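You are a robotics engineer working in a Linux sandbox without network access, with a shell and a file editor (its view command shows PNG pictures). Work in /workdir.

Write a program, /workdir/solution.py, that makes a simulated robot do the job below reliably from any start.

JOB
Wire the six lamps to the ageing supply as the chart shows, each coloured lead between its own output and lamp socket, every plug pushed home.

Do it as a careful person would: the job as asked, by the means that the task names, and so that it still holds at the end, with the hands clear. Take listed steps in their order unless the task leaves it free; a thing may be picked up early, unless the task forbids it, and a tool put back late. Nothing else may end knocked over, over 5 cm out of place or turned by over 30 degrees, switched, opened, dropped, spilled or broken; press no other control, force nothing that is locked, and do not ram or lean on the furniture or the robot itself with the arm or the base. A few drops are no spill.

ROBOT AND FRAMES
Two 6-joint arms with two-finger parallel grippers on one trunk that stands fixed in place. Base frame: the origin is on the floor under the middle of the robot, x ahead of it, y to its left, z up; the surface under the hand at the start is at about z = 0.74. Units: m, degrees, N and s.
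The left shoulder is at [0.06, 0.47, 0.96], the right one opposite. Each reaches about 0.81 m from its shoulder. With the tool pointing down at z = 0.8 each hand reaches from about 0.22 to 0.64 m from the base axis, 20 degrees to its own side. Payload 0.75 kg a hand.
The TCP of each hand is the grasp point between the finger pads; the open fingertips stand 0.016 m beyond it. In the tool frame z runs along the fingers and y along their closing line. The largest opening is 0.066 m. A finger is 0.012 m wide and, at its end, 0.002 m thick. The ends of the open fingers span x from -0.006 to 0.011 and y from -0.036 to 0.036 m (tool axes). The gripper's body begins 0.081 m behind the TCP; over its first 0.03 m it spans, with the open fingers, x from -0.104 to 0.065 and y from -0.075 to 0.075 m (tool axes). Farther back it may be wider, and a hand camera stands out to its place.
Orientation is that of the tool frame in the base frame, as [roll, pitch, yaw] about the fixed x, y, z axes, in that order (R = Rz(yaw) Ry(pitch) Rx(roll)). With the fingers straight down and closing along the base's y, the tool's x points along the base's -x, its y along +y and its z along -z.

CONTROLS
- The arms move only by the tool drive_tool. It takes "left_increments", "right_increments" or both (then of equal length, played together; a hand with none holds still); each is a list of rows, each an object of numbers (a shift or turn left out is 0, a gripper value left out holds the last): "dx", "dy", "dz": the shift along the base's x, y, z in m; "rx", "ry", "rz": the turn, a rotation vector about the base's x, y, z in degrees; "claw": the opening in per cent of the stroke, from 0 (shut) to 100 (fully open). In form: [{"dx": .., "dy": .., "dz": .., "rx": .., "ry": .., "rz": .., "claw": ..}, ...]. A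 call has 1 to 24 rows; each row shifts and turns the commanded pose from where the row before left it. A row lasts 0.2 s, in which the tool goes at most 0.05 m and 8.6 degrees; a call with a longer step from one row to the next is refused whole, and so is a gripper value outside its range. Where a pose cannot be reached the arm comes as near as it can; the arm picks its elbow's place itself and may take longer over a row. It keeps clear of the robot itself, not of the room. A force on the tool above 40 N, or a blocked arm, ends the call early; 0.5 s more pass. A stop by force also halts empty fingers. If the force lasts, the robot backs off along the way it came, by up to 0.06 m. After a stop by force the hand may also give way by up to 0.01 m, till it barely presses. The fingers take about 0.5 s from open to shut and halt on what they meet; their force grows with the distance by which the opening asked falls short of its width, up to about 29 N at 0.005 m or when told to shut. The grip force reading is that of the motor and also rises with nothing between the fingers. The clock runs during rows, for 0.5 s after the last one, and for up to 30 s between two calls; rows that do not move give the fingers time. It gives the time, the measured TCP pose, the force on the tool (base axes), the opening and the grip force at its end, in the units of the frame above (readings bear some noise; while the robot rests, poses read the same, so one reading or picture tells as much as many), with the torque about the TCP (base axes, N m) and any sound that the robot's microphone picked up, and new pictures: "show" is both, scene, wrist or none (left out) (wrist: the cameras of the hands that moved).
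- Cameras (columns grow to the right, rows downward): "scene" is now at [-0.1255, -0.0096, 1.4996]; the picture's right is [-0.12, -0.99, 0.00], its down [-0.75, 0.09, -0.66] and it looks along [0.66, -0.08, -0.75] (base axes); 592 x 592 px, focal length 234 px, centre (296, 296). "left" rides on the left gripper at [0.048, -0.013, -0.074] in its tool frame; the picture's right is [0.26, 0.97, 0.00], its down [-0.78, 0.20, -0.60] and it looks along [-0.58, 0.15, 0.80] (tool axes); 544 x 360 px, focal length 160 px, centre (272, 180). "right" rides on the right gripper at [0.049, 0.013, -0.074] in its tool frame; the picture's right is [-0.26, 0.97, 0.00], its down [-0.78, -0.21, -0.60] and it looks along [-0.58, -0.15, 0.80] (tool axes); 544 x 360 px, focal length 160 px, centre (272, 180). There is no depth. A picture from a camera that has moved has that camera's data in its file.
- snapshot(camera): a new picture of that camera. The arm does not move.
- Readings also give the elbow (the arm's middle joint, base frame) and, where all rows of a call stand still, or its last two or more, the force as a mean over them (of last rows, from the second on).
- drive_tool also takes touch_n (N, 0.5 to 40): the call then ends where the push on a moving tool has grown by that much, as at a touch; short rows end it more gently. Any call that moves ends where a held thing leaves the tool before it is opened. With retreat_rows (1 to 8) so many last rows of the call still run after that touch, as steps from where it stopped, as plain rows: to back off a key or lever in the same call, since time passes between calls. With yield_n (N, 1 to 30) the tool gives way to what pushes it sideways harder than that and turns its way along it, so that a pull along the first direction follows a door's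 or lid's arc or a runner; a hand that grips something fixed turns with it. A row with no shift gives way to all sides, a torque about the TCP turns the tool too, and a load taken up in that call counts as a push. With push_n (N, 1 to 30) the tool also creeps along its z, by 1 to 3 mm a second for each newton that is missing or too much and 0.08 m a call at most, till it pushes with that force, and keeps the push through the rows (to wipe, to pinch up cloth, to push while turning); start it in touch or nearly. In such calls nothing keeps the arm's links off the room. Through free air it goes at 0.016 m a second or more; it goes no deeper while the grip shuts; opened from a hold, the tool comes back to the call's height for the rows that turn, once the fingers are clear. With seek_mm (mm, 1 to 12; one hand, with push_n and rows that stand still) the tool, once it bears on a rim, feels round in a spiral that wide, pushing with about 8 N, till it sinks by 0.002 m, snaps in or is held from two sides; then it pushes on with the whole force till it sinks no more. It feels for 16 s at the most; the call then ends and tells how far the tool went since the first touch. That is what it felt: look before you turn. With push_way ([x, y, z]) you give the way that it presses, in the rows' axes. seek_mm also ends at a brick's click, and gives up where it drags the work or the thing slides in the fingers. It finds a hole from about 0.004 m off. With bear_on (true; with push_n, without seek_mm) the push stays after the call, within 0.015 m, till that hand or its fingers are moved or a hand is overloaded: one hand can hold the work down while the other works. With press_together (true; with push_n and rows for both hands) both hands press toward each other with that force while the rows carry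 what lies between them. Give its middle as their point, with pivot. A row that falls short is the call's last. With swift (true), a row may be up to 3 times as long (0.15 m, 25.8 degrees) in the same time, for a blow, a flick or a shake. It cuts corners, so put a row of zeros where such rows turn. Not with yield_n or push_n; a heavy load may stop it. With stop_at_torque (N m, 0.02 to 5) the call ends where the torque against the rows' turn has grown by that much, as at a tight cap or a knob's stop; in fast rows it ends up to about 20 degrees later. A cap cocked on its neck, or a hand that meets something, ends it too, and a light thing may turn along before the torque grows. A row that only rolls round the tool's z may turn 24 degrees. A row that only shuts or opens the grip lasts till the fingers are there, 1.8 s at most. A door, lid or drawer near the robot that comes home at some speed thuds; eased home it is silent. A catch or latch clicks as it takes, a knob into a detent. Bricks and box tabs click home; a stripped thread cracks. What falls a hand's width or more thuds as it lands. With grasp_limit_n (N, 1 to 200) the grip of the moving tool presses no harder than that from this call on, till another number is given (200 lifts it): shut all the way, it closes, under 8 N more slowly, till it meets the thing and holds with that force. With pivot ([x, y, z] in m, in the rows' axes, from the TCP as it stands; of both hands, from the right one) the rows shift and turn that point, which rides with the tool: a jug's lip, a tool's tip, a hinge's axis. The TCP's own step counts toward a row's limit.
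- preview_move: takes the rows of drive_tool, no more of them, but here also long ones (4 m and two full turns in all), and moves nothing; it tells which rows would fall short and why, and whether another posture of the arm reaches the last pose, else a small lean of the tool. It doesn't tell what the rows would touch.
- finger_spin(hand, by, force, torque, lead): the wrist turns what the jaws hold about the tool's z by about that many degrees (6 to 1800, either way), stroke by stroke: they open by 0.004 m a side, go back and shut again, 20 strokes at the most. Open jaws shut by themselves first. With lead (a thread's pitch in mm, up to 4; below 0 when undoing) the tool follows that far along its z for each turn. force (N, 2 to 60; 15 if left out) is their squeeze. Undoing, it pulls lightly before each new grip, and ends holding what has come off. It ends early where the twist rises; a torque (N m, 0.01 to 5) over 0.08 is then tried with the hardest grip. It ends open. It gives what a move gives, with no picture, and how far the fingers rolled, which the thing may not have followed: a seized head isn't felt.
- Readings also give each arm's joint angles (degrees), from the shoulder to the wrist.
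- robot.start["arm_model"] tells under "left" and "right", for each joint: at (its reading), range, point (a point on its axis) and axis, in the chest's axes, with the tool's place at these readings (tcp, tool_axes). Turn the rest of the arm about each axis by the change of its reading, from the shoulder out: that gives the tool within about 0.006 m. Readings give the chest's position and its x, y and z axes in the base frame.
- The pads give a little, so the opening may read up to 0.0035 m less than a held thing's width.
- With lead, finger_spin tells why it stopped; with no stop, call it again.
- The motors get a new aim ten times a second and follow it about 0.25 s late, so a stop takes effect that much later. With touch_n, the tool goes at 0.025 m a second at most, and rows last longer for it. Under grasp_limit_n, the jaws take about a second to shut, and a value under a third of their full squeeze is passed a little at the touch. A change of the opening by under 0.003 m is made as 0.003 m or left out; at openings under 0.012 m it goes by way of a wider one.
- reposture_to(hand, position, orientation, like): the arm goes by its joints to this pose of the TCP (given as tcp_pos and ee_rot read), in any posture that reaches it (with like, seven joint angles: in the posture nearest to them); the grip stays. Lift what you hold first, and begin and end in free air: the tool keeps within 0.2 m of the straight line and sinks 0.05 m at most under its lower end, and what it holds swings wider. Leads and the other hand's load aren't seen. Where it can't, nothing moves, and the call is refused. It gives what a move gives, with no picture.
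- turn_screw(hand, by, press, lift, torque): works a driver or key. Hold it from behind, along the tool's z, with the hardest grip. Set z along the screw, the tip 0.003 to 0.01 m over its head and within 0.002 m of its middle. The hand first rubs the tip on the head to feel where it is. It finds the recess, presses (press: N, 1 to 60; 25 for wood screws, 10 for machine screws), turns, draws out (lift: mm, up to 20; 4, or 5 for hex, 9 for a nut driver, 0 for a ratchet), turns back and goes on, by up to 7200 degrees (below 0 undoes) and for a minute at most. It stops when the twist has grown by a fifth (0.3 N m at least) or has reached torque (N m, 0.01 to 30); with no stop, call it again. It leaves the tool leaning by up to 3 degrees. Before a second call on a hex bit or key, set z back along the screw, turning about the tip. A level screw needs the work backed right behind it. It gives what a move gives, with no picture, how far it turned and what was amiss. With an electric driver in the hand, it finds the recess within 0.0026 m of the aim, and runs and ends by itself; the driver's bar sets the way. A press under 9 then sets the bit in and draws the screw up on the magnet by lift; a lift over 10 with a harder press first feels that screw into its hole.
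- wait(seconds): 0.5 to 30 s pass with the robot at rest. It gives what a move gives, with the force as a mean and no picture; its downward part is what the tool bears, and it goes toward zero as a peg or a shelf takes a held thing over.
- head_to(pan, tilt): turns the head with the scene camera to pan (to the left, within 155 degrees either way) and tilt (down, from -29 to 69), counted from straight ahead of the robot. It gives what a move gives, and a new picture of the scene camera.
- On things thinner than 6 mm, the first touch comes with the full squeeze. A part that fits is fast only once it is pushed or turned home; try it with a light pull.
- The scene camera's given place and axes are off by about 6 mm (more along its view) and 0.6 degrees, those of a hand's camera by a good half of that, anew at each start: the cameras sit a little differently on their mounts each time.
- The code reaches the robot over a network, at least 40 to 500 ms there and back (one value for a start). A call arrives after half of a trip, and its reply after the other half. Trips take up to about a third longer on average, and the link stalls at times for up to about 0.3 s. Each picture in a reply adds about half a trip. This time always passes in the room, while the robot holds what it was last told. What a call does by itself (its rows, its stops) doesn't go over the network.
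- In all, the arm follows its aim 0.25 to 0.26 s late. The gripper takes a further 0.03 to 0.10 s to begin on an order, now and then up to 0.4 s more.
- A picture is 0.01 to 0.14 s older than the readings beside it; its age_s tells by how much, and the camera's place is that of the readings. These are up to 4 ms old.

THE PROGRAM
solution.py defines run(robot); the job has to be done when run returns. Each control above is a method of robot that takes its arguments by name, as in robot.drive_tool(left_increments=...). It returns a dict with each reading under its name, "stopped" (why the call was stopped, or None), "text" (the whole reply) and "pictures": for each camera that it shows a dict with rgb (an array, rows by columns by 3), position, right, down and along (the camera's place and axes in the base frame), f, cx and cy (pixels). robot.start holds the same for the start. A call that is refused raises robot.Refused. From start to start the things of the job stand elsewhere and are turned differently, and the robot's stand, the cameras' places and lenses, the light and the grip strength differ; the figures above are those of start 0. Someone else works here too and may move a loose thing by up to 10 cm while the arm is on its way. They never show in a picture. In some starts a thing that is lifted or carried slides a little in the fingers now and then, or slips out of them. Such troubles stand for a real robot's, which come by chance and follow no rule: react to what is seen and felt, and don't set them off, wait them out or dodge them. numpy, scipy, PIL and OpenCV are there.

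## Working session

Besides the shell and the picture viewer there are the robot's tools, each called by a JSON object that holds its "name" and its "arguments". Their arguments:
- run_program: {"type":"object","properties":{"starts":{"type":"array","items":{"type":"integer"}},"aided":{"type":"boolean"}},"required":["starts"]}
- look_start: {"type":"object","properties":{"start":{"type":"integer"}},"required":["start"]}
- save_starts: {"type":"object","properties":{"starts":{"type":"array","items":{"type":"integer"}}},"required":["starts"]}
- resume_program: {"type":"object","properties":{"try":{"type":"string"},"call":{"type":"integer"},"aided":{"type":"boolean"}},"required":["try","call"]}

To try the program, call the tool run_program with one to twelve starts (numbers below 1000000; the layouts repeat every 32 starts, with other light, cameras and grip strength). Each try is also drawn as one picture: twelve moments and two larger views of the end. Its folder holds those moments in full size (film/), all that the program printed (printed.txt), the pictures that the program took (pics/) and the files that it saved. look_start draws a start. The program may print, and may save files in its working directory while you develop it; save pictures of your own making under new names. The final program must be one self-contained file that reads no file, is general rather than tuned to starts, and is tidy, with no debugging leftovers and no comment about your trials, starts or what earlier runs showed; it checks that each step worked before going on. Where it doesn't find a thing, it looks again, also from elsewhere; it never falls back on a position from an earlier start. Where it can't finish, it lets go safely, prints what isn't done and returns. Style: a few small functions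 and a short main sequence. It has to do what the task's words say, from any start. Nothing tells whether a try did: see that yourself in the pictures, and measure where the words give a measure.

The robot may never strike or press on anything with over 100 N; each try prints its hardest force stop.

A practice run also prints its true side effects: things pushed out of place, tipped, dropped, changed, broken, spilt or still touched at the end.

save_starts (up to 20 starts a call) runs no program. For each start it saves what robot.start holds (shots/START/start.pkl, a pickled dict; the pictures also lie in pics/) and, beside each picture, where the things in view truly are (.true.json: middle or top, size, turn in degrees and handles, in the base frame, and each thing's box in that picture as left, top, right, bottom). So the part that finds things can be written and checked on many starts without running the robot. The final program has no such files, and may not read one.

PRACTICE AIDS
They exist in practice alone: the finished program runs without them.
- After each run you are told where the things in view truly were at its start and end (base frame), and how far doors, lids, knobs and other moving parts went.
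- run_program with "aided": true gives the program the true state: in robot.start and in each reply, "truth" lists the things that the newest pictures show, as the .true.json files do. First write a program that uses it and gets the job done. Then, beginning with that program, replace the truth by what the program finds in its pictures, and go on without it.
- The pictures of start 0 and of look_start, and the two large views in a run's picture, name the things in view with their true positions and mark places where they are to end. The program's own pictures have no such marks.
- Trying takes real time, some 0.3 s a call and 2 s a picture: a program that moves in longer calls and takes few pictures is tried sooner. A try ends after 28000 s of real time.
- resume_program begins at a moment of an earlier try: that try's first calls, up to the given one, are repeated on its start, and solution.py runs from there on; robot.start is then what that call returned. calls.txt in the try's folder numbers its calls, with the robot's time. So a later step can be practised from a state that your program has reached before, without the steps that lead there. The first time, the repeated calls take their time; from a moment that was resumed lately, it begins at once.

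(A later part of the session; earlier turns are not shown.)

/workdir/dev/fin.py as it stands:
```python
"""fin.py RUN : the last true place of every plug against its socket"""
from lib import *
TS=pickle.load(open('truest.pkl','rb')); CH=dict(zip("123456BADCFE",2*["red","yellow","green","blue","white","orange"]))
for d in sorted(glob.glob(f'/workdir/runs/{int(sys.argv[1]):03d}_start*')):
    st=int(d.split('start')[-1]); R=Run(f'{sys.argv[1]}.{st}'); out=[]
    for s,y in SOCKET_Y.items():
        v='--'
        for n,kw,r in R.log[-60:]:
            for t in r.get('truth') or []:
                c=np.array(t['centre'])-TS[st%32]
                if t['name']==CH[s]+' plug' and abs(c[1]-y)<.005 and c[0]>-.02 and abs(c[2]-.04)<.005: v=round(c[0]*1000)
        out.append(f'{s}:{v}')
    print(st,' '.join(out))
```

{"name": "run_program", "arguments": {"starts": [32,33,34,36,38,39,42,43,44,45,46,47], "aided": true}}

```text
start 32: the program ran to its end; ended at 798 s after 565 calls; force stops 0; side effects: none; picture: runs/023_start32/film.png
truly, at the start (base frame, m): red lead middle [0.268, -0.199, 0.743]; red plug middle [0.288, -0.057, 0.746], turned -13.0 degrees; red plug middle [0.33, -0.083, 0.746], turned -44.0 degrees; yellow lead middle [0.34, 0.19, 0.743]; yellow plug middle [0.385, 0.322, 0.746], turned -155.0 degrees; yellow plug middle [0.429, 0.297, 0.746], turned 76.0 degrees; green lead middle [0.342, -0.32, 0.743]; green plug middle [0.292, -0.447, 0.746], turned -101.0 degrees; green plug middle [0.34, -0.46, 0.746], turned 36.0 degrees; blue lead middle [0.438, 0.298, 0.743]; blue plug middle [0.381, 0.424, 0.746], turned -21.0 degrees; blue plug middle [0.429, 0.437, 0.746], turned -138.0 degrees; white lead middle [0.484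, -0.359, 0.743]; white plug middle [0.417, -0.48, 0.746], turned -128.0 degrees; white plug middle [0.465, -0.496, 0.746], turned -86.0 degrees; orange lead middle [0.41, 0.059, 0.743]
truly, at the end (base frame, m): red lead middle [0.433, 0.132, 0.762]; red plug middle [0.53, 0.075, 0.779], turned -18.0 degrees; red plug middle [0.53, 0.27, 0.78], turned -51.0 degrees; yellow lead middle [0.448, 0.186, 0.765]; yellow plug middle [0.53, 0.364, 0.78], turned 92.0 degrees; green lead middle [0.491, -0.139, 0.758]; green plug middle [0.53, -0.275, 0.78], turned -153.0 degrees; green plug middle [0.531, -0.025, 0.78], turned 85.0 degrees; blue lead middle [0.447, 0.083, 0.764]; blue plug middle [0.531, -0.075, 0.781], turned -95.0 degrees; white lead middle [0.456, -0.292, 0.77]; white plug middle [0.531, -0.125, 0.78], turned 121.0 degrees; white plug middle [0.531, -0.464, 0.78], turned -90.0 degrees; orange lead middle [0.454, -0.233, 0.776]; orange plug middle [0.531, -0.369, 0.78], turned -106.0 degrees; orange plug middle [0.531, -0.175, 0.78], turned 110.0 degrees
All six leads are wired as the chart shows: {'red': '1B', 'yellow': '2A', 'green': '3D', 'blue': '4C', 'white': '5F', 'orange': '6E'}

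start 33: the program ran to its end; ended at 1043 s after 806 calls; force stops 1, the hardest at 40 N; side effects: none; picture: runs/023_start33/film.png
truly, at the start (base frame, m): red lead middle [0.327, 0.009, 0.743]; red plug middle [0.278, 0.138, 0.746], turned -99.0 degrees; red plug middle [0.327, 0.147, 0.746], turned -53.0 degrees; yellow lead middle [0.388, 0.156, 0.743]; yellow plug middle [0.363, 0.293, 0.746], turned -123.0 degrees; yellow plug middle [0.413, 0.293, 0.746], turned -101.0 degrees; green lead middle [0.369, -0.155, 0.746]; green plug middle [0.385, -0.278, 0.746], turned -121.0 degrees; green plug middle [0.435, -0.281, 0.746], turned 174.0 degrees; blue lead middle [0.277, 0.208, 0.743]; blue plug middle [0.235, 0.34, 0.746], turned -40.0 degrees; blue plug middle [0.284, 0.346, 0.746], turned -125.0 degrees; white lead middle [0.379, -0.218, 0.743]; white plug middle [0.347, -0.353, 0.746], turned -108.0 degrees; white plug middle [0.397, -0.355, 0.746], turned -76.0 degrees; orange lead middle [0.442, 0.028, 0.744]
truly, at the end (base frame, m): red lead middle [0.436, 0.174, 0.759]; red plug middle [0.481, 0.125, 0.78], turned -87.0 degrees; red plug middle [0.481, 0.32, 0.78], turned -85.0 degrees; yellow lead middle [0.397, 0.228, 0.765]; yellow plug middle [0.481, 0.075, 0.78], turned 171.0 degrees; yellow plug middle [0.481, 0.414, 0.78], turned 90.0 degrees; green lead middle [0.399, -0.11, 0.764]; green plug middle [0.481, -0.226, 0.78], turned 128.0 degrees; green plug middle [0.48, 0.024, 0.78], turned -87.0 degrees; blue lead middle [0.386, 0.115, 0.768]; blue plug middle [0.481, -0.025, 0.78], turned -89.0 degrees; blue plug middle [0.481, 0.226, 0.78], turned 90.0 degrees; white lead middle [0.433, -0.263, 0.771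]; white plug middle [0.48, -0.076, 0.78], turned 104.0 degrees; white plug middle [0.48, -0.414, 0.78], turned 86.0 degrees; orange lead middle [0.373, -0.181, 0.755]
All six leads are wired as the chart shows: {'red': '1B', 'yellow': '2A', 'green': '3D', 'blue': '4C', 'white': '5F', 'orange': '6E'}

start 34: the program ran to its end; ended at 1057 s after 839 calls; force stops 0; side effects: none; picture: runs/023_start34/film.png
truly, at the start (base frame, m): red lead middle [0.37, 0.046, 0.743]; red plug middle [0.305, 0.168, 0.747], turned -72.0 degrees; red plug middle [0.352, 0.184, 0.746], turned 47.0 degrees; yellow lead middle [0.318, 0.204, 0.744]; yellow plug middle [0.321, 0.343, 0.746], turned -118.0 degrees; yellow plug middle [0.369, 0.332, 0.746], turned -138.0 degrees; green lead middle [0.386, -0.338, 0.743]; green plug middle [0.395, -0.433, 0.746], turned 108.0 degrees; green plug middle [0.437, -0.459, 0.746], turned -165.0 degrees; blue lead middle [0.31, 0.3, 0.743]; blue plug middle [0.29, 0.432, 0.746], turned -52.0 degrees; blue plug middle [0.34, 0.44, 0.746], turned 99.0 degrees; white lead middle [0.434, -0.205, 0.743]; white plug middle [0.406, -0.341, 0.746], turned 76.0 degrees; white plug middle [0.456, -0.342, 0.746], turned -70.0 degrees; orange lead middle [0.498, 0.197, 0.743]
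truly, at the end (base frame, m): red lead middle [0.414, 0.242, 0.759]; red plug middle [0.531, 0.37, 0.78], turned 93.0 degrees; red plug middle [0.53, 0.174, 0.78], turned -119.0 degrees; yellow lead middle [0.454, 0.294, 0.767]; yellow plug middle [0.531, 0.125, 0.78], turned -84.0 degrees; yellow plug middle [0.531, 0.464, 0.78], turned 91.0 degrees; green lead middle [0.489, -0.053, 0.781]; green plug middle [0.53, -0.176, 0.781], turned 10.0 degrees; green plug middle [0.531, 0.075, 0.78], turned -88.0 degrees; blue lead middle [0.455, 0.147, 0.772]; blue plug middle [0.531, 0.276, 0.78], turned 77.0 degrees; white lead middle [0.494, -0.219, 0.766]; white plug middle [0.531, -0.025, 0.78], turned 142.0 degrees; orange lead middle [0.407, -0.177, 0.762]; orange plug middle [0.531, -0.27, 0.78], turned 98.0 degrees; orange plug middle [0.531, -0.075, 0.78], turned -103.0 degrees
All six leads are wired as the chart shows: {'red': '1B', 'yellow': '2A', 'green': '3D', 'blue': '4C', 'white': '5F', 'orange': '6E'}

start 36: the program ran to its end; ended at 1231 s after 913 calls; force stops 0; side effects: none; picture: runs/023_start36/film.png
truly, at the start (base frame, m): red lead middle [0.326, 0.095, 0.743]; red plug middle [0.296, 0.229, 0.746], turned -81.0 degrees; red plug middle [0.346, 0.235, 0.746], turned -22.0 degrees; yellow lead middle [0.453, 0.364, 0.743]; yellow plug middle [0.441, 0.475, 0.746], turned -120.0 degrees; yellow plug middle [0.487, 0.495, 0.746], turned -100.0 degrees; green lead middle [0.416, -0.208, 0.743]; green plug middle [0.423, -0.31, 0.746], turned -56.0 degrees; green plug middle [0.468, -0.331, 0.746], turned 157.0 degrees; blue lead middle [0.352, 0.358, 0.743]; blue plug middle [0.303, 0.487, 0.746], turned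 -21.0 degrees; blue plug middle [0.352, 0.496, 0.746], turned -131.0 degrees; white lead middle [0.446, -0.002, 0.743]; white plug middle [0.385, -0.127, 0.747], turned 75.0 degrees; white plug middle [0.434, -0.14, 0.746], turned -107.0 degrees; orange lead middle [0.393, 0.183, 0.743]
truly, at the end (base frame, m): red lead middle [0.404, 0.376, 0.758]; red plug middle [0.531, 0.47, 0.78], turned -75.0 degrees; red plug middle [0.531, 0.275, 0.78], turned -68.0 degrees; yellow lead middle [0.453, 0.391, 0.771]; yellow plug middle [0.531, 0.225, 0.78], turned -87.0 degrees; yellow plug middle [0.531, 0.564, 0.78], turned -141.0 degrees; green lead middle [0.47, 0.042, 0.772]; green plug middle [0.531, -0.076, 0.78], turned 110.0 degrees; green plug middle [0.53, 0.174, 0.78], turned 96.0 degrees; blue lead middle [0.492, 0.218, 0.76]; blue plug middle [0.531, 0.125, 0.78], turned -89.0 degrees; blue plug middle [0.53, 0.376, 0.78], turned -150.0 degrees; white lead middle [0.488, -0.109, 0.764]; white plug middle [0.531, 0.075, 0.78], turned 1.0 degrees; white plug middle [0.53, -0.264, 0.78], turned -83.0 degrees; orange lead middle [0.424, -0.073, 0.758]
All six leads are wired as the chart shows: {'red': '1B', 'yellow': '2A', 'green': '3D', 'blue': '4C', 'white': '5F', 'orange': '6E'}

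start 38: the program ran to its end; ended at 750 s after 676 calls; force stops 0; side effects: none; picture: runs/023_start38/film.png
truly, at the start (base frame, m): red lead middle [0.279, -0.068, 0.743]; red plug middle [0.238, 0.064, 0.746], turned -107.0 degrees; red plug middle [0.287, 0.07, 0.746], turned -56.0 degrees; yellow lead middle [0.451, 0.307, 0.743]; yellow plug middle [0.386, 0.417, 0.747], turned 126.0 degrees; yellow plug middle [0.426, 0.447, 0.746], turned 161.0 degrees; green lead middle [0.316, -0.323, 0.743]; green plug middle [0.36, -0.454, 0.746], turned -93.0 degrees; green plug middle [0.404, -0.431, 0.746], turned 120.0 degrees; blue lead middle [0.348, 0.377, 0.743]; blue plug middle [0.352, 0.475, 0.746], turned -23.0 degrees; blue plug middle [0.393, 0.504, 0.746], turned 52.0 degrees; white lead middle [0.439, -0.219, 0.743]; white plug middle [0.367, -0.335, 0.746], turned 52.0 degrees; white plug middle [0.412, -0.357, 0.746], turned -120.0 degrees; orange lead middle [0.392, 0.06, 0.743]
truly, at the end (base frame, m): red lead middle [0.367, 0.239, 0.764]; red plug middle [0.48, 0.37, 0.78], turned 89.0 degrees; yellow lead middle [0.403, 0.292, 0.77]; yellow plug middle [0.481, 0.464, 0.78], turned 90.0 degrees; green lead middle [0.426, -0.013, 0.766]; green plug middle [0.481, -0.176, 0.78], turned 119.0 degrees; blue lead middle [0.424, 0.151, 0.769]; white lead middle [0.424, -0.178, 0.761]; white plug middle [0.481, -0.364, 0.78], turned 81.0 degrees; orange lead middle [0.356, -0.155, 0.764]; orange plug middle [0.48, -0.269, 0.78], turned -93.0 degrees; orange plug middle [0.481, -0.075, 0.78], turned -100.0 degrees; sample lamp middle [0.545, 0.464, 0.848], turned 90.0 degrees; sample lamp middle [0.545, 0.37,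 0.848], turned 140.0 degrees; sample lamp middle [0.545, -0.364, 0.848], turned -170.0 degrees; sample lamp middle [0.545, 0.276, 0.848], turned -170.0 degrees
All six leads are wired as the chart shows: {'red': '1B', 'yellow': '2A', 'green': '3D', 'blue': '4C', 'white': '5F', 'orange': '6E'}

start 39: the program ran to its end; ended at 3099 s after 2305 calls; force stops 7, the hardest at 40 N; side effects: none; picture: runs/023_start39/film.png
truly, at the start (base frame, m): red lead middle [0.334, -0.007, 0.743]; red plug middle [0.276, 0.106, 0.747], turned 125.0 degrees; red plug middle [0.317, 0.134, 0.746], turned 21.0 degrees; yellow lead middle [0.39, 0.269, 0.743]; yellow plug middle [0.425, 0.403, 0.746], turned -156.0 degrees; yellow plug middle [0.47, 0.383, 0.746], turned -135.0 degrees; green lead middle [0.423, -0.359, 0.743]; green plug middle [0.349, -0.476, 0.746], turned -132.0 degrees; green plug middle [0.395, -0.495, 0.746], turned -90.0 degrees; blue lead middle [0.291, 0.208, 0.743]; blue plug middle [0.286, 0.333, 0.746], turned -106.0 degrees; blue plug middle [0.335, 0.342, 0.746], turned 40.0 degrees; white lead middle [0.253, -0.252, 0.743]; white plug middle [0.272, -0.389, 0.746], turned -91.0 degrees; white plug middle [0.32, -0.373, 0.746], turned -50.0 degrees; orange lead middle [0.414, 0.148, 0.743]
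truly, at the end (base frame, m): red lead middle [0.359, 0.223, 0.764]; red plug middle [0.48, 0.32, 0.779], turned 77.0 degrees; red plug middle [0.48, 0.124, 0.78], turned 100.0 degrees; yellow lead middle [0.406, 0.247, 0.769]; yellow plug middle [0.479, 0.076, 0.779], turned 38.0 degrees; yellow plug middle [0.48, 0.413, 0.78], turned 90.0 degrees; green lead middle [0.425, -0.143, 0.776]; green plug middle [0.48, -0.226, 0.78], turned 52.0 degrees; green plug middle [0.48, 0.024, 0.779], turned 102.0 degrees; blue lead middle [0.384, 0.138, 0.786]; blue plug middle [0.479, -0.014, 0.777], turned 81.0 degrees; blue plug middle [0.48, 0.226, 0.78], turned 92.0 degrees; white lead middle [0.418, -0.237, 0.767]; white plug middle [0.48, -0.413, 0.78], turned 87.0 degrees; white plug middle [0.48, -0.076, 0.78], turned 130.0 degrees; orange lead middle [0.399, -0.228, 0.759]
Not done: socket 4, it has no plug.

start 42: the program ran to its end; ended at 615 s after 534 calls; force stops 0; side effects: none; picture: runs/023_start42/film.png
truly, at the start (base frame, m): red lead middle [0.245, -0.014, 0.743]; red plug middle [0.246, 0.124, 0.746], turned -125.0 degrees; red plug middle [0.295, 0.115, 0.746], turned -74.0 degrees; yellow lead middle [0.359, 0.201, 0.743]; yellow plug middle [0.322, 0.335, 0.746], turned -119.0 degrees; yellow plug middle [0.372, 0.339, 0.746], turned -94.0 degrees; green lead middle [0.319, -0.259, 0.743]; green plug middle [0.257, -0.383, 0.746], turned -116.0 degrees; green plug middle [0.305, -0.397, 0.746], turned -82.0 degrees; blue lead middle [0.286, 0.302, 0.743]; blue plug middle [0.24, 0.431, 0.746], turned -51.0 degrees; blue plug middle [0.289, 0.442, 0.746], turned -82.0 degrees; white lead middle [0.35, -0.152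, 0.743]; white plug middle [0.32, -0.283, 0.746], turned -65.0 degrees; white plug middle [0.37, -0.284, 0.746], turned 72.0 degrees; orange lead middle [0.431, 0.057, 0.743]
truly, at the end (base frame, m): red lead middle [0.354, 0.207, 0.761]; red plug middle [0.48, 0.319, 0.78], turned -78.0 degrees; red plug middle [0.481, 0.125, 0.78], turned -74.0 degrees; yellow lead middle [0.384, 0.244, 0.759]; yellow plug middle [0.48, 0.414, 0.78], turned 85.0 degrees; yellow plug middle [0.481, 0.075, 0.78], turned 85.0 degrees; green lead middle [0.428, -0.106, 0.771]; green plug middle [0.481, -0.226, 0.78], turned -144.0 degrees; green plug middle [0.481, 0.025, 0.78], turned -90.0 degrees; blue lead middle [0.433, 0.087, 0.764]; blue plug middle [0.48, 0.226, 0.78], turned 51.0 degrees; blue plug middle [0.481, -0.025, 0.78], turned -93.0 degrees; white lead middle [0.429, -0.223, 0.764]; white plug middle [0.481, -0.413, 0.78], turned 89.0 degrees; white plug middle [0.481, -0.075, 0.78], turned 86.0 degrees; orange lead middle [0.435, -0.193, 0.761]
All six leads are wired as the chart shows: {'red': '1B', 'yellow': '2A', 'green': '3D', 'blue': '4C', 'white': '5F', 'orange': '6E'}

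start 43: the program ran to its end; ended at 1255 s after 962 calls; force stops 0; side effects: none; picture: runs/023_start43/film.png
truly, at the start (base frame, m): red lead middle [0.233, -0.088, 0.743]; red plug middle [0.235, 0.051, 0.746], turned -125.0 degrees; red plug middle [0.284, 0.041, 0.746], turned -74.0 degrees; yellow lead middle [0.438, 0.195, 0.743]; yellow plug middle [0.377, 0.316, 0.746], turned 99.0 degrees; yellow plug middle [0.424, 0.333, 0.746], turned 121.0 degrees; green lead middle [0.336, -0.18, 0.744]; green plug middle [0.284, -0.309, 0.746], turned 157.0 degrees; green plug middle [0.333, -0.318, 0.747], turned -99.0 degrees; blue lead middle [0.241, 0.306, 0.743]; blue plug middle [0.264, 0.443, 0.746], turned -67.0 degrees; blue plug middle [0.311, 0.426, 0.746], turned -152.0 degrees; white lead middle [0.379, -0.246, 0.743]; white plug middle [0.412, -0.38, 0.746], turned 147.0 degrees; white plug middle [0.458, -0.36, 0.746], turned 62.0 degrees; orange lead middle [0.372, 0.1, 0.743]
truly, at the end (base frame, m): red lead middle [0.366, 0.249, 0.759]; red plug middle [0.481, 0.32, 0.78], turned 91.0 degrees; red plug middle [0.481, 0.125, 0.78], turned -32.0 degrees; yellow lead middle [0.424, 0.224, 0.763]; yellow plug middle [0.48, 0.413, 0.78], turned 90.0 degrees; green lead middle [0.368, -0.102, 0.763]; green plug middle [0.48, -0.225, 0.78], turned -138.0 degrees; green plug middle [0.481, 0.025, 0.78], turned -88.0 degrees; blue lead middle [0.421, 0.092, 0.765]; blue plug middle [0.481, -0.025, 0.78], turned -89.0 degrees; blue plug middle [0.481, 0.226, 0.78], turned -88.0 degrees; white lead middle [0.393, -0.239, 0.77]; white plug middle [0.48, -0.075, 0.779], turned 150.0 degrees; white plug middle [0.481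, -0.414, 0.78], turned 89.0 degrees; orange lead middle [0.401, -0.197, 0.763]; orange plug middle [0.48, -0.319, 0.78], turned 87.0 degrees
All six leads are wired as the chart shows: {'red': '1B', 'yellow': '2A', 'green': '3D', 'blue': '4C', 'white': '5F', 'orange': '6E'}

start 44: the program ran to its end; ended at 1104 s after 743 calls; force stops 1, the hardest at 40 N; side effects: none; picture: runs/023_start44/film.png
truly, at the start (base frame, m): red lead middle [0.338, -0.041, 0.743]; red plug middle [0.262, 0.076, 0.746], turned -91.0 degrees; red plug middle [0.308, 0.095, 0.746], turned -40.0 degrees; yellow lead middle [0.332, 0.365, 0.743]; yellow plug middle [0.361, 0.5, 0.746], turned -167.0 degrees; yellow plug middle [0.407, 0.481, 0.746], turned -67.0 degrees; green lead middle [0.237, -0.116, 0.743]; green plug middle [0.268, -0.251, 0.746], turned -89.0 degrees; green plug middle [0.314, -0.231, 0.746], turned -48.0 degrees; blue lead middle [0.334, 0.231, 0.744]; blue plug middle [0.272, 0.356, 0.747], turned -73.0 degrees; blue plug middle [0.318, 0.367, 0.747], turned -69.0 degrees; white lead middle [0.353, -0.252, 0.743]; white plug middle [0.307, -0.383, 0.746], turned -118.0 degrees; white plug middle [0.357, -0.391, 0.746], turned -77.0 degrees; orange lead middle [0.422, 0.182, 0.743]
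truly, at the end (base frame, m): red lead middle [0.427, 0.274, 0.754]; red plug middle [0.481, 0.175, 0.78], turned -99.0 degrees; red plug middle [0.481, 0.37, 0.78], turned 83.0 degrees; yellow lead middle [0.392, 0.29, 0.773]; yellow plug middle [0.481, 0.125, 0.78], turned 79.0 degrees; yellow plug middle [0.481, 0.464, 0.78], turned 95.0 degrees; green lead middle [0.363, -0.064, 0.757]; green plug middle [0.481, -0.176, 0.78], turned -120.0 degrees; green plug middle [0.481, 0.075, 0.779], turned -150.0 degrees; blue lead middle [0.362, 0.15, 0.76]; blue plug middle [0.481, 0.276, 0.78], turned -64.0 degrees; blue plug middle [0.481, 0.025, 0.78], turned -57.0 degrees; white lead middle [0.397, -0.193, 0.767]; white plug middle [0.481, -0.025, 0.78], turned 120.0 degrees; white plug middle [0.481, -0.364, 0.78], turned 81.0 degrees; orange lead middle [0.371, -0.175, 0.756]
All six leads are wired as the chart shows: {'red': '1B', 'yellow': '2A', 'green': '3D', 'blue': '4C', 'white': '5F', 'orange': '6E'}

start 45: the program ran to its end; ended at 2356 s after 1691 calls; force stops 1, the hardest at 40 N; side effects: none; picture: runs/023_start45/film.png
truly, at the start (base frame, m): red lead middle [0.414, -0.172, 0.743]; red plug middle [0.325, -0.066, 0.746], turned -84.0 degrees; red plug middle [0.368, -0.041, 0.746], turned -33.0 degrees; yellow lead middle [0.416, 0.101, 0.744]; yellow plug middle [0.369, 0.234, 0.746], turned 161.0 degrees; yellow plug middle [0.391, 0.23, 0.747], turned -69.0 degrees; green lead middle [0.399, -0.423, 0.743]; green plug middle [0.332, -0.545, 0.746], turned -128.0 degrees; green plug middle [0.38, -0.561, 0.746], turned -86.0 degrees; blue lead middle [0.347, 0.274, 0.743]; blue plug middle [0.39, 0.402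, 0.746], turned -82.0 degrees; blue plug middle [0.436, 0.382, 0.746], turned -44.0 degrees; white lead middle [0.508, -0.247, 0.743]; white plug middle [0.48, -0.372, 0.746], turned -110.0 degrees; white plug middle [0.527, -0.389, 0.746], turned -134.0 degrees; orange lead middle [0.454, 0.068, 0.743]
truly, at the end (base frame, m): red lead middle [0.473, 0.058, 0.763]; red plug middle [0.531, 0.22, 0.78], turned -79.0 degrees; yellow lead middle [0.449, 0.142, 0.767]; yellow plug middle [0.53, -0.025, 0.781], turned -102.0 degrees; yellow plug middle [0.53, 0.314, 0.78], turned 99.0 degrees; green lead middle [0.448, -0.185, 0.765]; green plug middle [0.53, -0.325, 0.78], turned 96.0 degrees; green plug middle [0.531, -0.075, 0.78], turned 90.0 degrees; blue lead middle [0.51, -0.018, 0.77]; blue plug middle [0.531, 0.126, 0.78], turned -30.0 degrees; blue plug middle [0.531, -0.125, 0.78], turned 32.0 degrees; white lead middle [0.46, -0.347, 0.773]; white plug middle [0.53, -0.175, 0.78], turned 107.0 degrees; white plug middle [0.531, -0.514, 0.78], turned -91.0 degrees; orange lead middle [0.406, -0.325, 0.756]; orange plug middle [0.531, -0.42, 0.78], turned 92.0 degrees
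All six leads are wired as the chart shows: {'red': '1B', 'yellow': '2A', 'green': '3D', 'blue': '4C', 'white': '5F', 'orange': '6E'}

start 46: the program ran to its end; ended at 1073 s after 676 calls; force stops 0; side effects: none; picture: runs/023_start46/film.png
truly, at the start (base frame, m): red lead middle [0.25, -0.167, 0.743]; red plug middle [0.265, -0.029, 0.746], turned -59.0 degrees; yellow lead middle [0.374, 0.28, 0.743]; yellow plug middle [0.391, 0.417, 0.746], turned 102.0 degrees; yellow plug middle [0.439, 0.403, 0.746], turned 169.0 degrees; green lead middle [0.331, -0.361, 0.743]; green plug middle [0.344, -0.499, 0.746], turned -94.0 degrees; green plug middle [0.392, -0.485, 0.746], turned -52.0 degrees; blue lead middle [0.349, 0.17, 0.744]; blue plug middle [0.385, 0.304, 0.746], turned -119.0 degrees; blue plug middle [0.43, 0.282, 0.746], turned 162.0 degrees; white lead middle [0.441, -0.208, 0.743]; white plug middle [0.372, -0.325, 0.746], turned -133.0 degrees; white plug middle [0.417, -0.347, 0.746], turned -117.0 degrees; orange lead middle [0.454, 0.126, 0.743]; orange plug middle [0.396, 0.011, 0.746], turned -104.0 degrees
truly, at the end (base frame, m): red lead middle [0.405, 0.162, 0.762]; red plug middle [0.481, 0.32, 0.78], turned 86.0 degrees; yellow lead middle [0.383, 0.244, 0.76]; yellow plug middle [0.481, 0.414, 0.78], turned 89.0 degrees; yellow plug middle [0.48, 0.075, 0.779], turned 34.0 degrees; green lead middle [0.416, -0.099, 0.76]; green plug middle [0.481, -0.226, 0.78], turned -78.0 degrees; green plug middle [0.481, 0.025, 0.78], turned -81.0 degrees; blue lead middle [0.37, 0.112, 0.754]; blue plug middle [0.481, 0.226, 0.78], turned -127.0 degrees; blue plug middle [0.481, -0.025, 0.78], turned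 -84.0 degrees; white lead middle [0.405, -0.236, 0.768]; white plug middle [0.48, -0.075, 0.781], turned -70.0 degrees; white plug middle [0.481, -0.414, 0.781], turned 78.0 degrees; orange lead middle [0.397, -0.205, 0.771]; orange plug middle [0.48, -0.319, 0.781], turned -46.0 degrees
All six leads are wired as the chart shows: {'red': '1B', 'yellow': '2A', 'green': '3D', 'blue': '4C', 'white': '5F', 'orange': '6E'}

start 47: the program ran to its end; ended at 983 s after 639 calls; force stops 0; side effects: none; picture: runs/023_start47/film.png
truly, at the start (base frame, m): red lead middle [0.306, -0.034, 0.744]; red plug middle [0.266, 0.098, 0.746], turned -64.0 degrees; red plug middle [0.341, 0.107, 0.75], turned -148.0 degrees; yellow lead middle [0.374, 0.182, 0.743]; yellow plug middle [0.362, 0.323, 0.746], turned 131.0 degrees; yellow plug middle [0.409, 0.306, 0.746], turned -82.0 degrees; green lead middle [0.357, -0.213, 0.744]; green plug middle [0.271, -0.32, 0.746], turned 149.0 degrees; green plug middle [0.313, -0.345, 0.747], turned -119.0 degrees; blue lead middle [0.326, 0.366, 0.743]; blue plug middle [0.341, 0.502, 0.746], turned -64.0 degrees; blue plug middle [0.39, 0.491, 0.746], turned -139.0 degrees; white lead middle [0.387, -0.273, 0.743]; white plug middle [0.398, -0.411, 0.746], turned 172.0 degrees; white plug middle [0.447, -0.398, 0.746], turned 158.0 degrees; orange lead middle [0.329, 0.077, 0.743]
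truly, at the end (base frame, m): red lead middle [0.359, 0.22, 0.756]; red plug middle [0.48, 0.32, 0.779], turned 71.0 degrees; red plug middle [0.481, 0.125, 0.78], turned -67.0 degrees; yellow lead middle [0.392, 0.231, 0.764]; yellow plug middle [0.48, 0.413, 0.78], turned 96.0 degrees; green lead middle [0.441, -0.093, 0.764]; green plug middle [0.481, -0.226, 0.78], turned -105.0 degrees; blue lead middle [0.437, 0.09, 0.763]; blue plug middle [0.481, 0.226, 0.78], turned -82.0 degrees; blue plug middle [0.481, -0.025, 0.78], turned -89.0 degrees; white lead middle [0.386, -0.244, 0.765]; white plug middle [0.481, -0.414, 0.78], turned 97.0 degrees; white plug middle [0.481, -0.075, 0.78], turned -150.0 degrees; orange lead middle [0.386, -0.18, 0.76]; orange plug middle [0.481, -0.32, 0.78], turned -95.0 degrees; orange plug middle [0.481, -0.125, 0.78], turned -120.0 degrees
All six leads are wired as the chart shows: {'red': '1B', 'yellow': '2A', 'green': '3D', 'blue': '4C', 'white': '5F', 'orange': '6E'}
```

```bash
cd /workdir && python3 dev/sumr.py 23 | sed -E 's/seat[0-9]+[0-9A-F]\([-0-9.]+,0\.[0-4][0-9]*\) //g' | cut -c1-2600; cd dev; python3 fin.py 23
```

```text
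start32 566 calls: | rB lay38 ; | r1 | y2 | yA | gD | g3 | oE | o6 tug325 ; | bC | b4 | w5 | wF
start33 807 calls: | b4 | bC | oE | o6 | g3 w13 | gD T229:a_cable_lies_over ; tug238 ; | rB hi | r1 | y2 | yA | w5 miss489 | wF T519:a_cable_lies_over ; tug528 ; T565:no_spot_for ; tug576 T597:fingers_missed_cable ; seat642E(-3.7,0.78) reseat@642 T649:something_fingers'_way seat677E(-5.1,0.81) reseat@677 T685:stopped_row_1_(right_h STOP685 POP686 outE@718 | oE
start34 840 calls: | y2 hi | bC | yA | b4 | rB | r1 hi POP240 out4@280 | b4 | oE T343:something_fingers'_way POP346 ; lay360 out4@374 | b4 | oE | o6 tug472 ; | gD | g3 | w5 | wF T662:has_slipped_out POP662 pop, thud662 outE@670 ; tug698 ; hi | oE reseat@804
start36 914 calls: | rB | r1 | oE T123:fingers_hold_0_mm ; lay140 ; hi | o6 | b4 | bC F18 miss305 | gD | g3 lay383 ; hi | wF T436:a_cable_lies_over ; T444:a_cable_lies_over ; tug454 ; hi T486:something_fingers'_way ; | w5 miss589 lay590 ; tug603 ; F18 miss662 lay675 | y2 T686:a_cable_lies_over ; tug695 T716:fingers_missed_cable ; tug725 ; | yA | w5 T828:a_cable_lies_over ; tug836 T839:cable_not ;
start38 677 calls: | rB | r1 | oE | o6 | bC | b4 | gD | g3 miss336 STOP336 miss360 miss382 STOP382 miss406 lay407 ; w17 | y2 | yA lay514 ; | w5 | wF
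start39 2306 calls: | w5 F18 miss59 STOP59 | wF | b4 | bC hi | oE T213:a_cable_lies_over ; T220:a_cable_lies_over ; tug229 POP244 seat2524(-3.6,0.95) reseat@252 STOP268 outC@279 | bC hi | oE T321:a_cable_lies_over ; POP336 lay338 out4@355 | b4 tug365 T368:cable_not ; tug377 T380:cable_not ; tug389 T393:no_room_to_grip_cable ; tug401 T405:no_room_to_grip_cable ; tug413 T416:cable_not | rB | r1 T466:a_cable_lies_over ; tug475 ; F18 miss532 | oE lay576 T577:stopped_row_19_(right_ POP577 STOP577 outC@593 ; | o6 hi | gD | g3 | y2 | yA tug805 ; | bC tug869 ; | b4 tug932 ; tug961 ; tug993 ; tug1016 T1041:stopped_row_5_(left_ha STOP1041 T1044:stopped_row_2_(left_ha STOP1044 POP1046 STOP1046 outC@1071 | bC tug1082 ; tug1114 T1129:stopped_row_13_(left_h STOP1129 ; tug1137 T1159:fingers_missed_cable ; tug1168 ; hi | b4 tug1230 T1242:stopped_row_1_(left_ha STOP1242 ; tug1251 T1263:stopped_row_1_(left_ha STOP1263 ; tug1272 T1293:fingers_missed_cable ; tug1302 T1323:fingers_missed_cable ; tug1332 T1335:cable_not ; tug1344 T1365:fingers_missed_cable ; tug1374 T1395:fingers_missed_cable ; tug1404 T1425:fingers_missed_cable ; tug1434 T1455:fingers_missed_cable ; tug1464 T1485:fingers_missed_cable ; tug1494 T1515:fingers_missed_cable ; tug1524 T1545:fingers_missed_cable ; tug1554 T1575:fingers_missed_cable ; tug1584 T1587:cable_not ; tug1596 T1617:fingers_missed_cable ; tug1626 T1629:no_room_to_grip_cable ; tug1638 T1650:stopped_row_1_(left_ha STOP1650 ; tug1659 T1680:fingers_missed_cable ; tug1689 T1710:fingers_missed_cable ; tug1719 T1740:fingers_missed_cable ; tug1749 T1770:fingers_missed_cable ; tug1779 T1782:cable_not ; tug1791 T1812:fingers_missed_cable ; tug1821 T1824:cable_not ; tug1833 T1854:fingers_missed_cable ; tug1863 T1866:no_room_to_grip_cable ; tug1876 T1897:fingers_missed_cable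 ; tug1906 T1927:fingers_missed_cable ; tug1936 T1958:fingers_missed_cable ; tug1966 T1987:fingers_missed_cable ; tug1996 T1999:no_room_to_grip_cable ; tug2008 T2029:fingers_missed_cable ; tug2038 T2043:no_room_to_grip_cable ; tug2052 T2055:cable_not ; tug2064 T2067:cable_not ; tug2076 T2079:cable_not ; tug2088 T2110:fingers_missed_cable ; tug2118 T2121:cable_not ; tug2130 T2133:cable_not ; tug2142 T2163:fingers_missed_cable ; tug2172 T2175:cable_not ; tug2184 T2205:fingers_missed_cable ; tug2214 T2217:cable_not ; tug2226 T2247:fingers_missed_cable ; tug2256 T2259:cable_not ; tug2268 T2271:cable_not ; tug2280 T2301:fingers_missed_cable
start42 535 calls: | rB | r1 | bC | b4 | oE | o6 | gD | g3 | w5 | wF | y2 | yA
start43 963 calls: | rB | bC | r1 | b4 | oE lay196 | g3 miss238 | gD | oE | o6 tug354 ; | y2 T416:a_cable_lies_over ; lay433 ; | yA | w5 | wF tug567 T581:stopped_row_8_(right_h STOP581 ; tug590 T596:cable_not ; T603:a_cable_lies_over ; tug612 ; hi seat6775(-1.7,0.93) reseat@677 F18 outB@714 | rB tug723 T726:cable_not ; tug735 T740:no_room_to_grip_cable ; tug749 T754:no_room_to_grip_cable ; tug763 T768:no_room_to_grip_cable ; tug777 T782:no_room_to_grip_cable ; tug791 T796:cable_not ; tug805 T808:cable_not ; tug817 ; tug840 T845:no_room_to_grip_cable ; tug854 POP868 ;
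start44 744 calls: | g3 | gD | oE tug112 T133:fingers_missed_cable ; tug142 T163:fingers_missed_cable ; tug172 | rB | r1 tug234 ; | oE T298:no_lies ; tug307 T320:stopped_row_1_(left_ha STOP320 ; tug329 ; | o6 T391:a_cable_lies_over | b4 hi | bC | w5 | wF | y2 | yA | o6 tug638 ; seat7093(-4.3,0.89) reseat@709 F18 STOP727
start45 1692 calls: | bC | b4 lay80 ; | oE T142:fingers_hold_0_mm ; T156:something_fingers'_way ; tug165 | rB lay196 ; | r1 miss279 | oE lay321 ; | o6 tug375 POP389 out1@402 seat406B(-3.9,0.91) reseat@406 F18 | r1 | o6 T473:a_cable_lies_over ; tug482 T494:stopped_row_1_(right_h STOP494 | yA lay511 ; | y2 tug563 ; | gD | g3 | w5 T708:a_cable_lies_over ; tug717 T738:fingers_missed_cable ; tug747 T768:fingers_missed_cable ; | wF tug816 T821:cable_not ; tug830 T851:fingers_missed_cable ; tug860 T881:fingers_missed_cable ; tug890 T895:cable_not ; tug904 T925:fingers_missed_cable ; tug934 T955:fingers_missed_cable ; tug964 T985:fingers_missed_cable ; tug994 T1015:fingers_missed_cable ; tug1024 T1045:fingers_missed_cable ; tug1054 T1057:cable_not ; tug1066 T1087:fingers_missed_cable ; tug1096 T1117:fingers_missed_cable | o6 tug1126 ; tug1149 T1164:stopped_row_7_(right_h STOP1164 ; tug1174 ; | wF tug1235 ; tug1258 ; tug1281 ; T1302:no_room_to_grip ; tug1311 T1332:fingers_missed_cable ; tug1341 T1344:cable_not ; tug1353 ; tug1376 ; tug1399 T1404:cable_not ; tug1413 T1427:stopped_row_10_(right_ STOP1427 ; tug1436 ; tug1459 POP1473 out3@1491 seat1500B(-2.2,0.95) reseat@1500 F18 | g3 | wF T1569:no_lies ; tug1578 ; T1600:a_cable_lies_over ; tug1609 ;
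start46 677 calls: | rB lay38 ; | r1 tug89 ; | oE lay163 ; | o6 | b4 | bC hi | gD | g3 | w5 F18 miss454 F18 miss477 | wF hi | y2 | yA seat652B(-1.6,0.92) reseat@652 F18
start47 640 calls: | oE | rB | r1 | o6 | g3 | gD | bC | b4 | y2 | yA w13 F18 miss421 | w5 | wF seat548B(-8.2,0.94) reseat@548 F18 seat568B(-5.8,0.97) reseat@568 F18 seat589B(-1.8,0.95) seat615B(-1.7,0.92) reseat@615 F18
32 1:-10 2:-9 3:-9 4:-9 5:-9 6:-9 A:-10 B:-10 C:-10 D:-10 E:-9 F:-9
33 1:-9 2:-9 3:-10 4:-9 5:-10 6:-- A:-9 B:-9 C:-9 D:-9 E:-- F:-10
34 1:-10 2:-9 3:-9 4:-9 5:-9 6:-- A:-9 B:-9 C:-9 D:-10 E:-- F:-10
36 1:-9 2:-9 3:-10 4:-9 5:-9 6:-- A:-9 B:-9 C:-10 D:-9 E:-- F:-10
38 1:-9 2:-10 3:-9 4:-9 5:-10 6:-9 A:-9 B:-10 C:-9 D:-9 E:-10 F:-9
39 1:-10 2:-11 3:-10 4:-- 5:-10 6:-- A:-10 B:-10 C:-10 D:-10 E:-- F:-10
42 1:-9 2:-9 3:-9 4:-9 5:-9 6:-- A:-10 B:-10 C:-10 D:-9 E:-- F:-9
43 1:-9 2:-9 3:-9 4:-9 5:-10 6:-- A:-10 B:-9 C:-9 D:-10 E:-10 F:-9
44 1:-9 2:-9 3:-9 4:-9 5:-9 6:-- A:-9 B:-9 C:-9 D:-9 E:-- F:-9
45 1:-9 2:-10 3:-9 4:-9 5:-10 6:-9 A:-10 B:-9 C:-9 D:-10 E:-9 F:-9
46 1:-10 2:-10 3:-9 4:-9 5:-10 6:-- A:-9 B:-9 C:-9 D:-9 E:-10 F:-9
47 1:-9 2:-9 3:-9 4:-9 5:-9 6:-9 A:-10 B:-10 C:-9 D:-9 E:-9 F:-9
```

```bash
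cd /workdir/dev && cat scm.py | head -40; python3 scm.py 2 23.39:365,932,1230,1404 23.45:717,830 23.43:723,567
```

```text
"""scm.py cols RUN.start:call,call... : rectified scene pictures at or after these calls, with tug marks"""
from lib import *
import re
cols=int(sys.argv[1]); ims=[]; res=0.0017 if cols<3 else 0.0022
for a in sys.argv[2:]:
    name,_,calls=a.partition(':'); R=Run(name)
    sc=sorted((c,ix) for ix,c in R.call.items() if ix[0]=='scene')
    v0=R.view(sc[1][1]); locate_station(v0); lines=open(R.dir+'/dev.txt').read().split('\n')
    tr=[(R.call[ix],d) for k,ix,d in R.notes if k=='trace']
    for c in map(int,calls.split(',')):
        call,ix=next(((a,b) for a,b in sc if a>=c),sc[-1]); nxt=next((a for a,b in sc if a>call),1e9)
        v=R.view(ix,v0.pose)
        y,x=np.meshgrid(np.arange(.6,-.6,-res),np.arange(.07,-.31,-res))
        im=sample(v.rgb,v.project(np.stack([x,y,0*x],-1)),how=cv2.INTER_CUBIC).clip(0,255).astype('u1')
        P=lambda p:(int((.6-p[1])/res),int((.07-p[0])/res))
        for l in lines:
            m=re.match(r'\[(\d+)\] (tug by|tug \w+|pick \w+ \(.*?\) \w+|lay down) \[(.*?)\]',l)
            if m and call<=int(m[1])<nxt:
                p=np.array(m[3].split(),float)/(1 if 'lay' in m[2] else 1000)
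                if m[2]=='tug by': cv2.arrowedLine(im,P(at),P(at+p),(255,0,255),1,cv2.LINE_AA,tipLength=.1)
                else: at=p[:3]; cv2.circle(im,P(at),9 if 'pick' in m[2] else 4,(0,0,0) if 'lay' in m[2] else (255,0,255),1,cv2.LINE_AA)
        for t,d in tr:
            if call<=t<nxt:
                for p in d['path'][::3]: cv2.circle(im,P(p),0,(0,0,0),-1)
        cv2.putText(im,f'{name}@{call}',(5,im.shape[0]-6),0,.5,(255,255,0)); ims.append(Image.fromarray(im))
stack(ims,cols)
```

View /tmp/a.png

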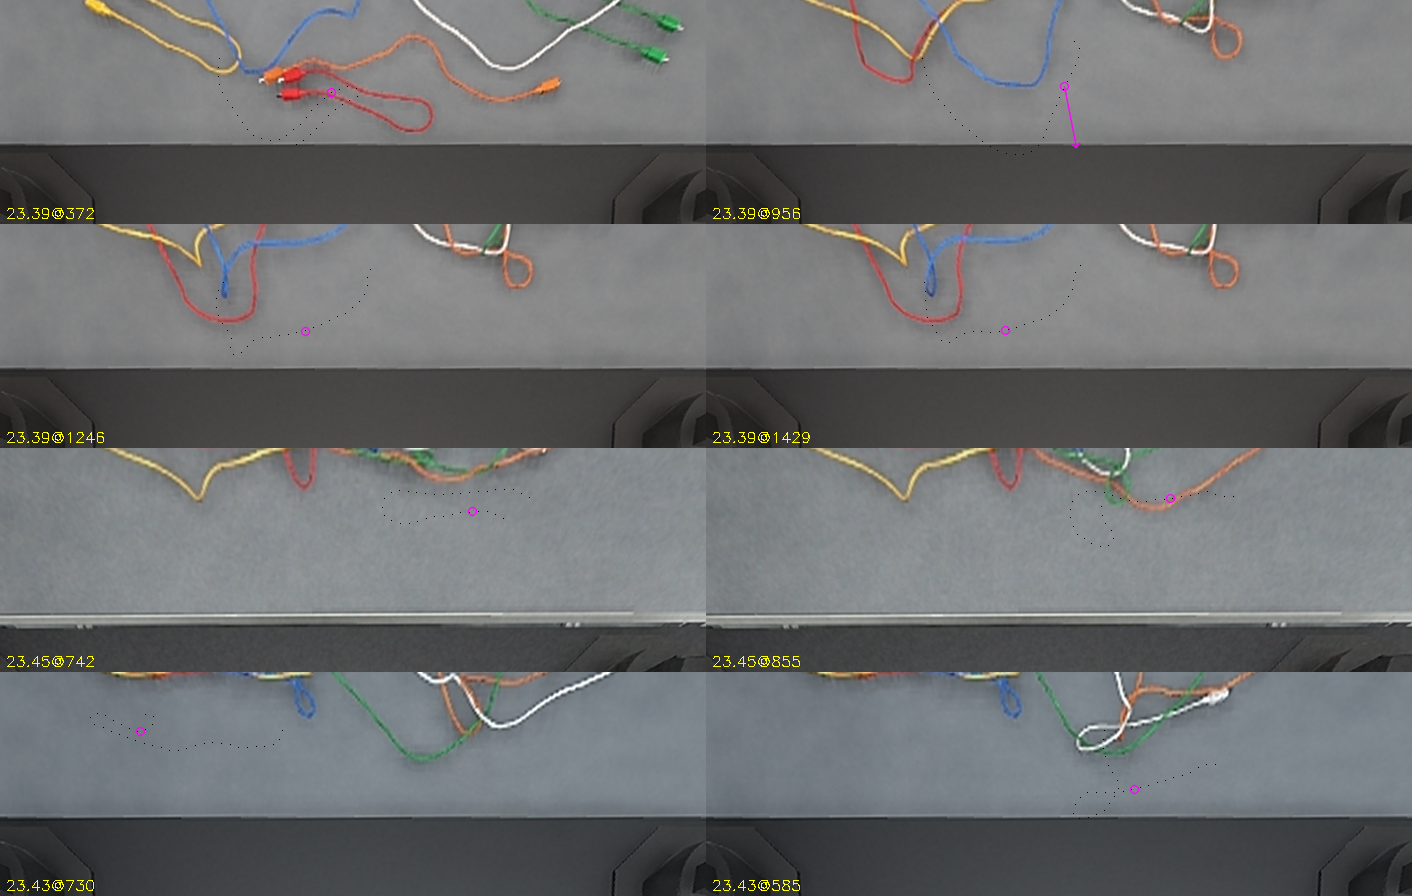

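```bash
cd /workdir/dev && sed -i "s/v0=R.view(sc\[1\]\[1\]); locate_station(v0)/v0=R.view([ix for k,ix,d in R.notes if k=='station'][-1]); locate_station(v0)/; s/call,ix=next(((a,b) for a,b in sc if a>=c),sc\[-1\])/call,ix=[(a,b) for a,b in sc if a<=c][-1]/" scm.py; python3 scm.py 2 23.39:365,932,1230,1404 23.45:717,830 23.43:723,567
```

```text
(no output)
```

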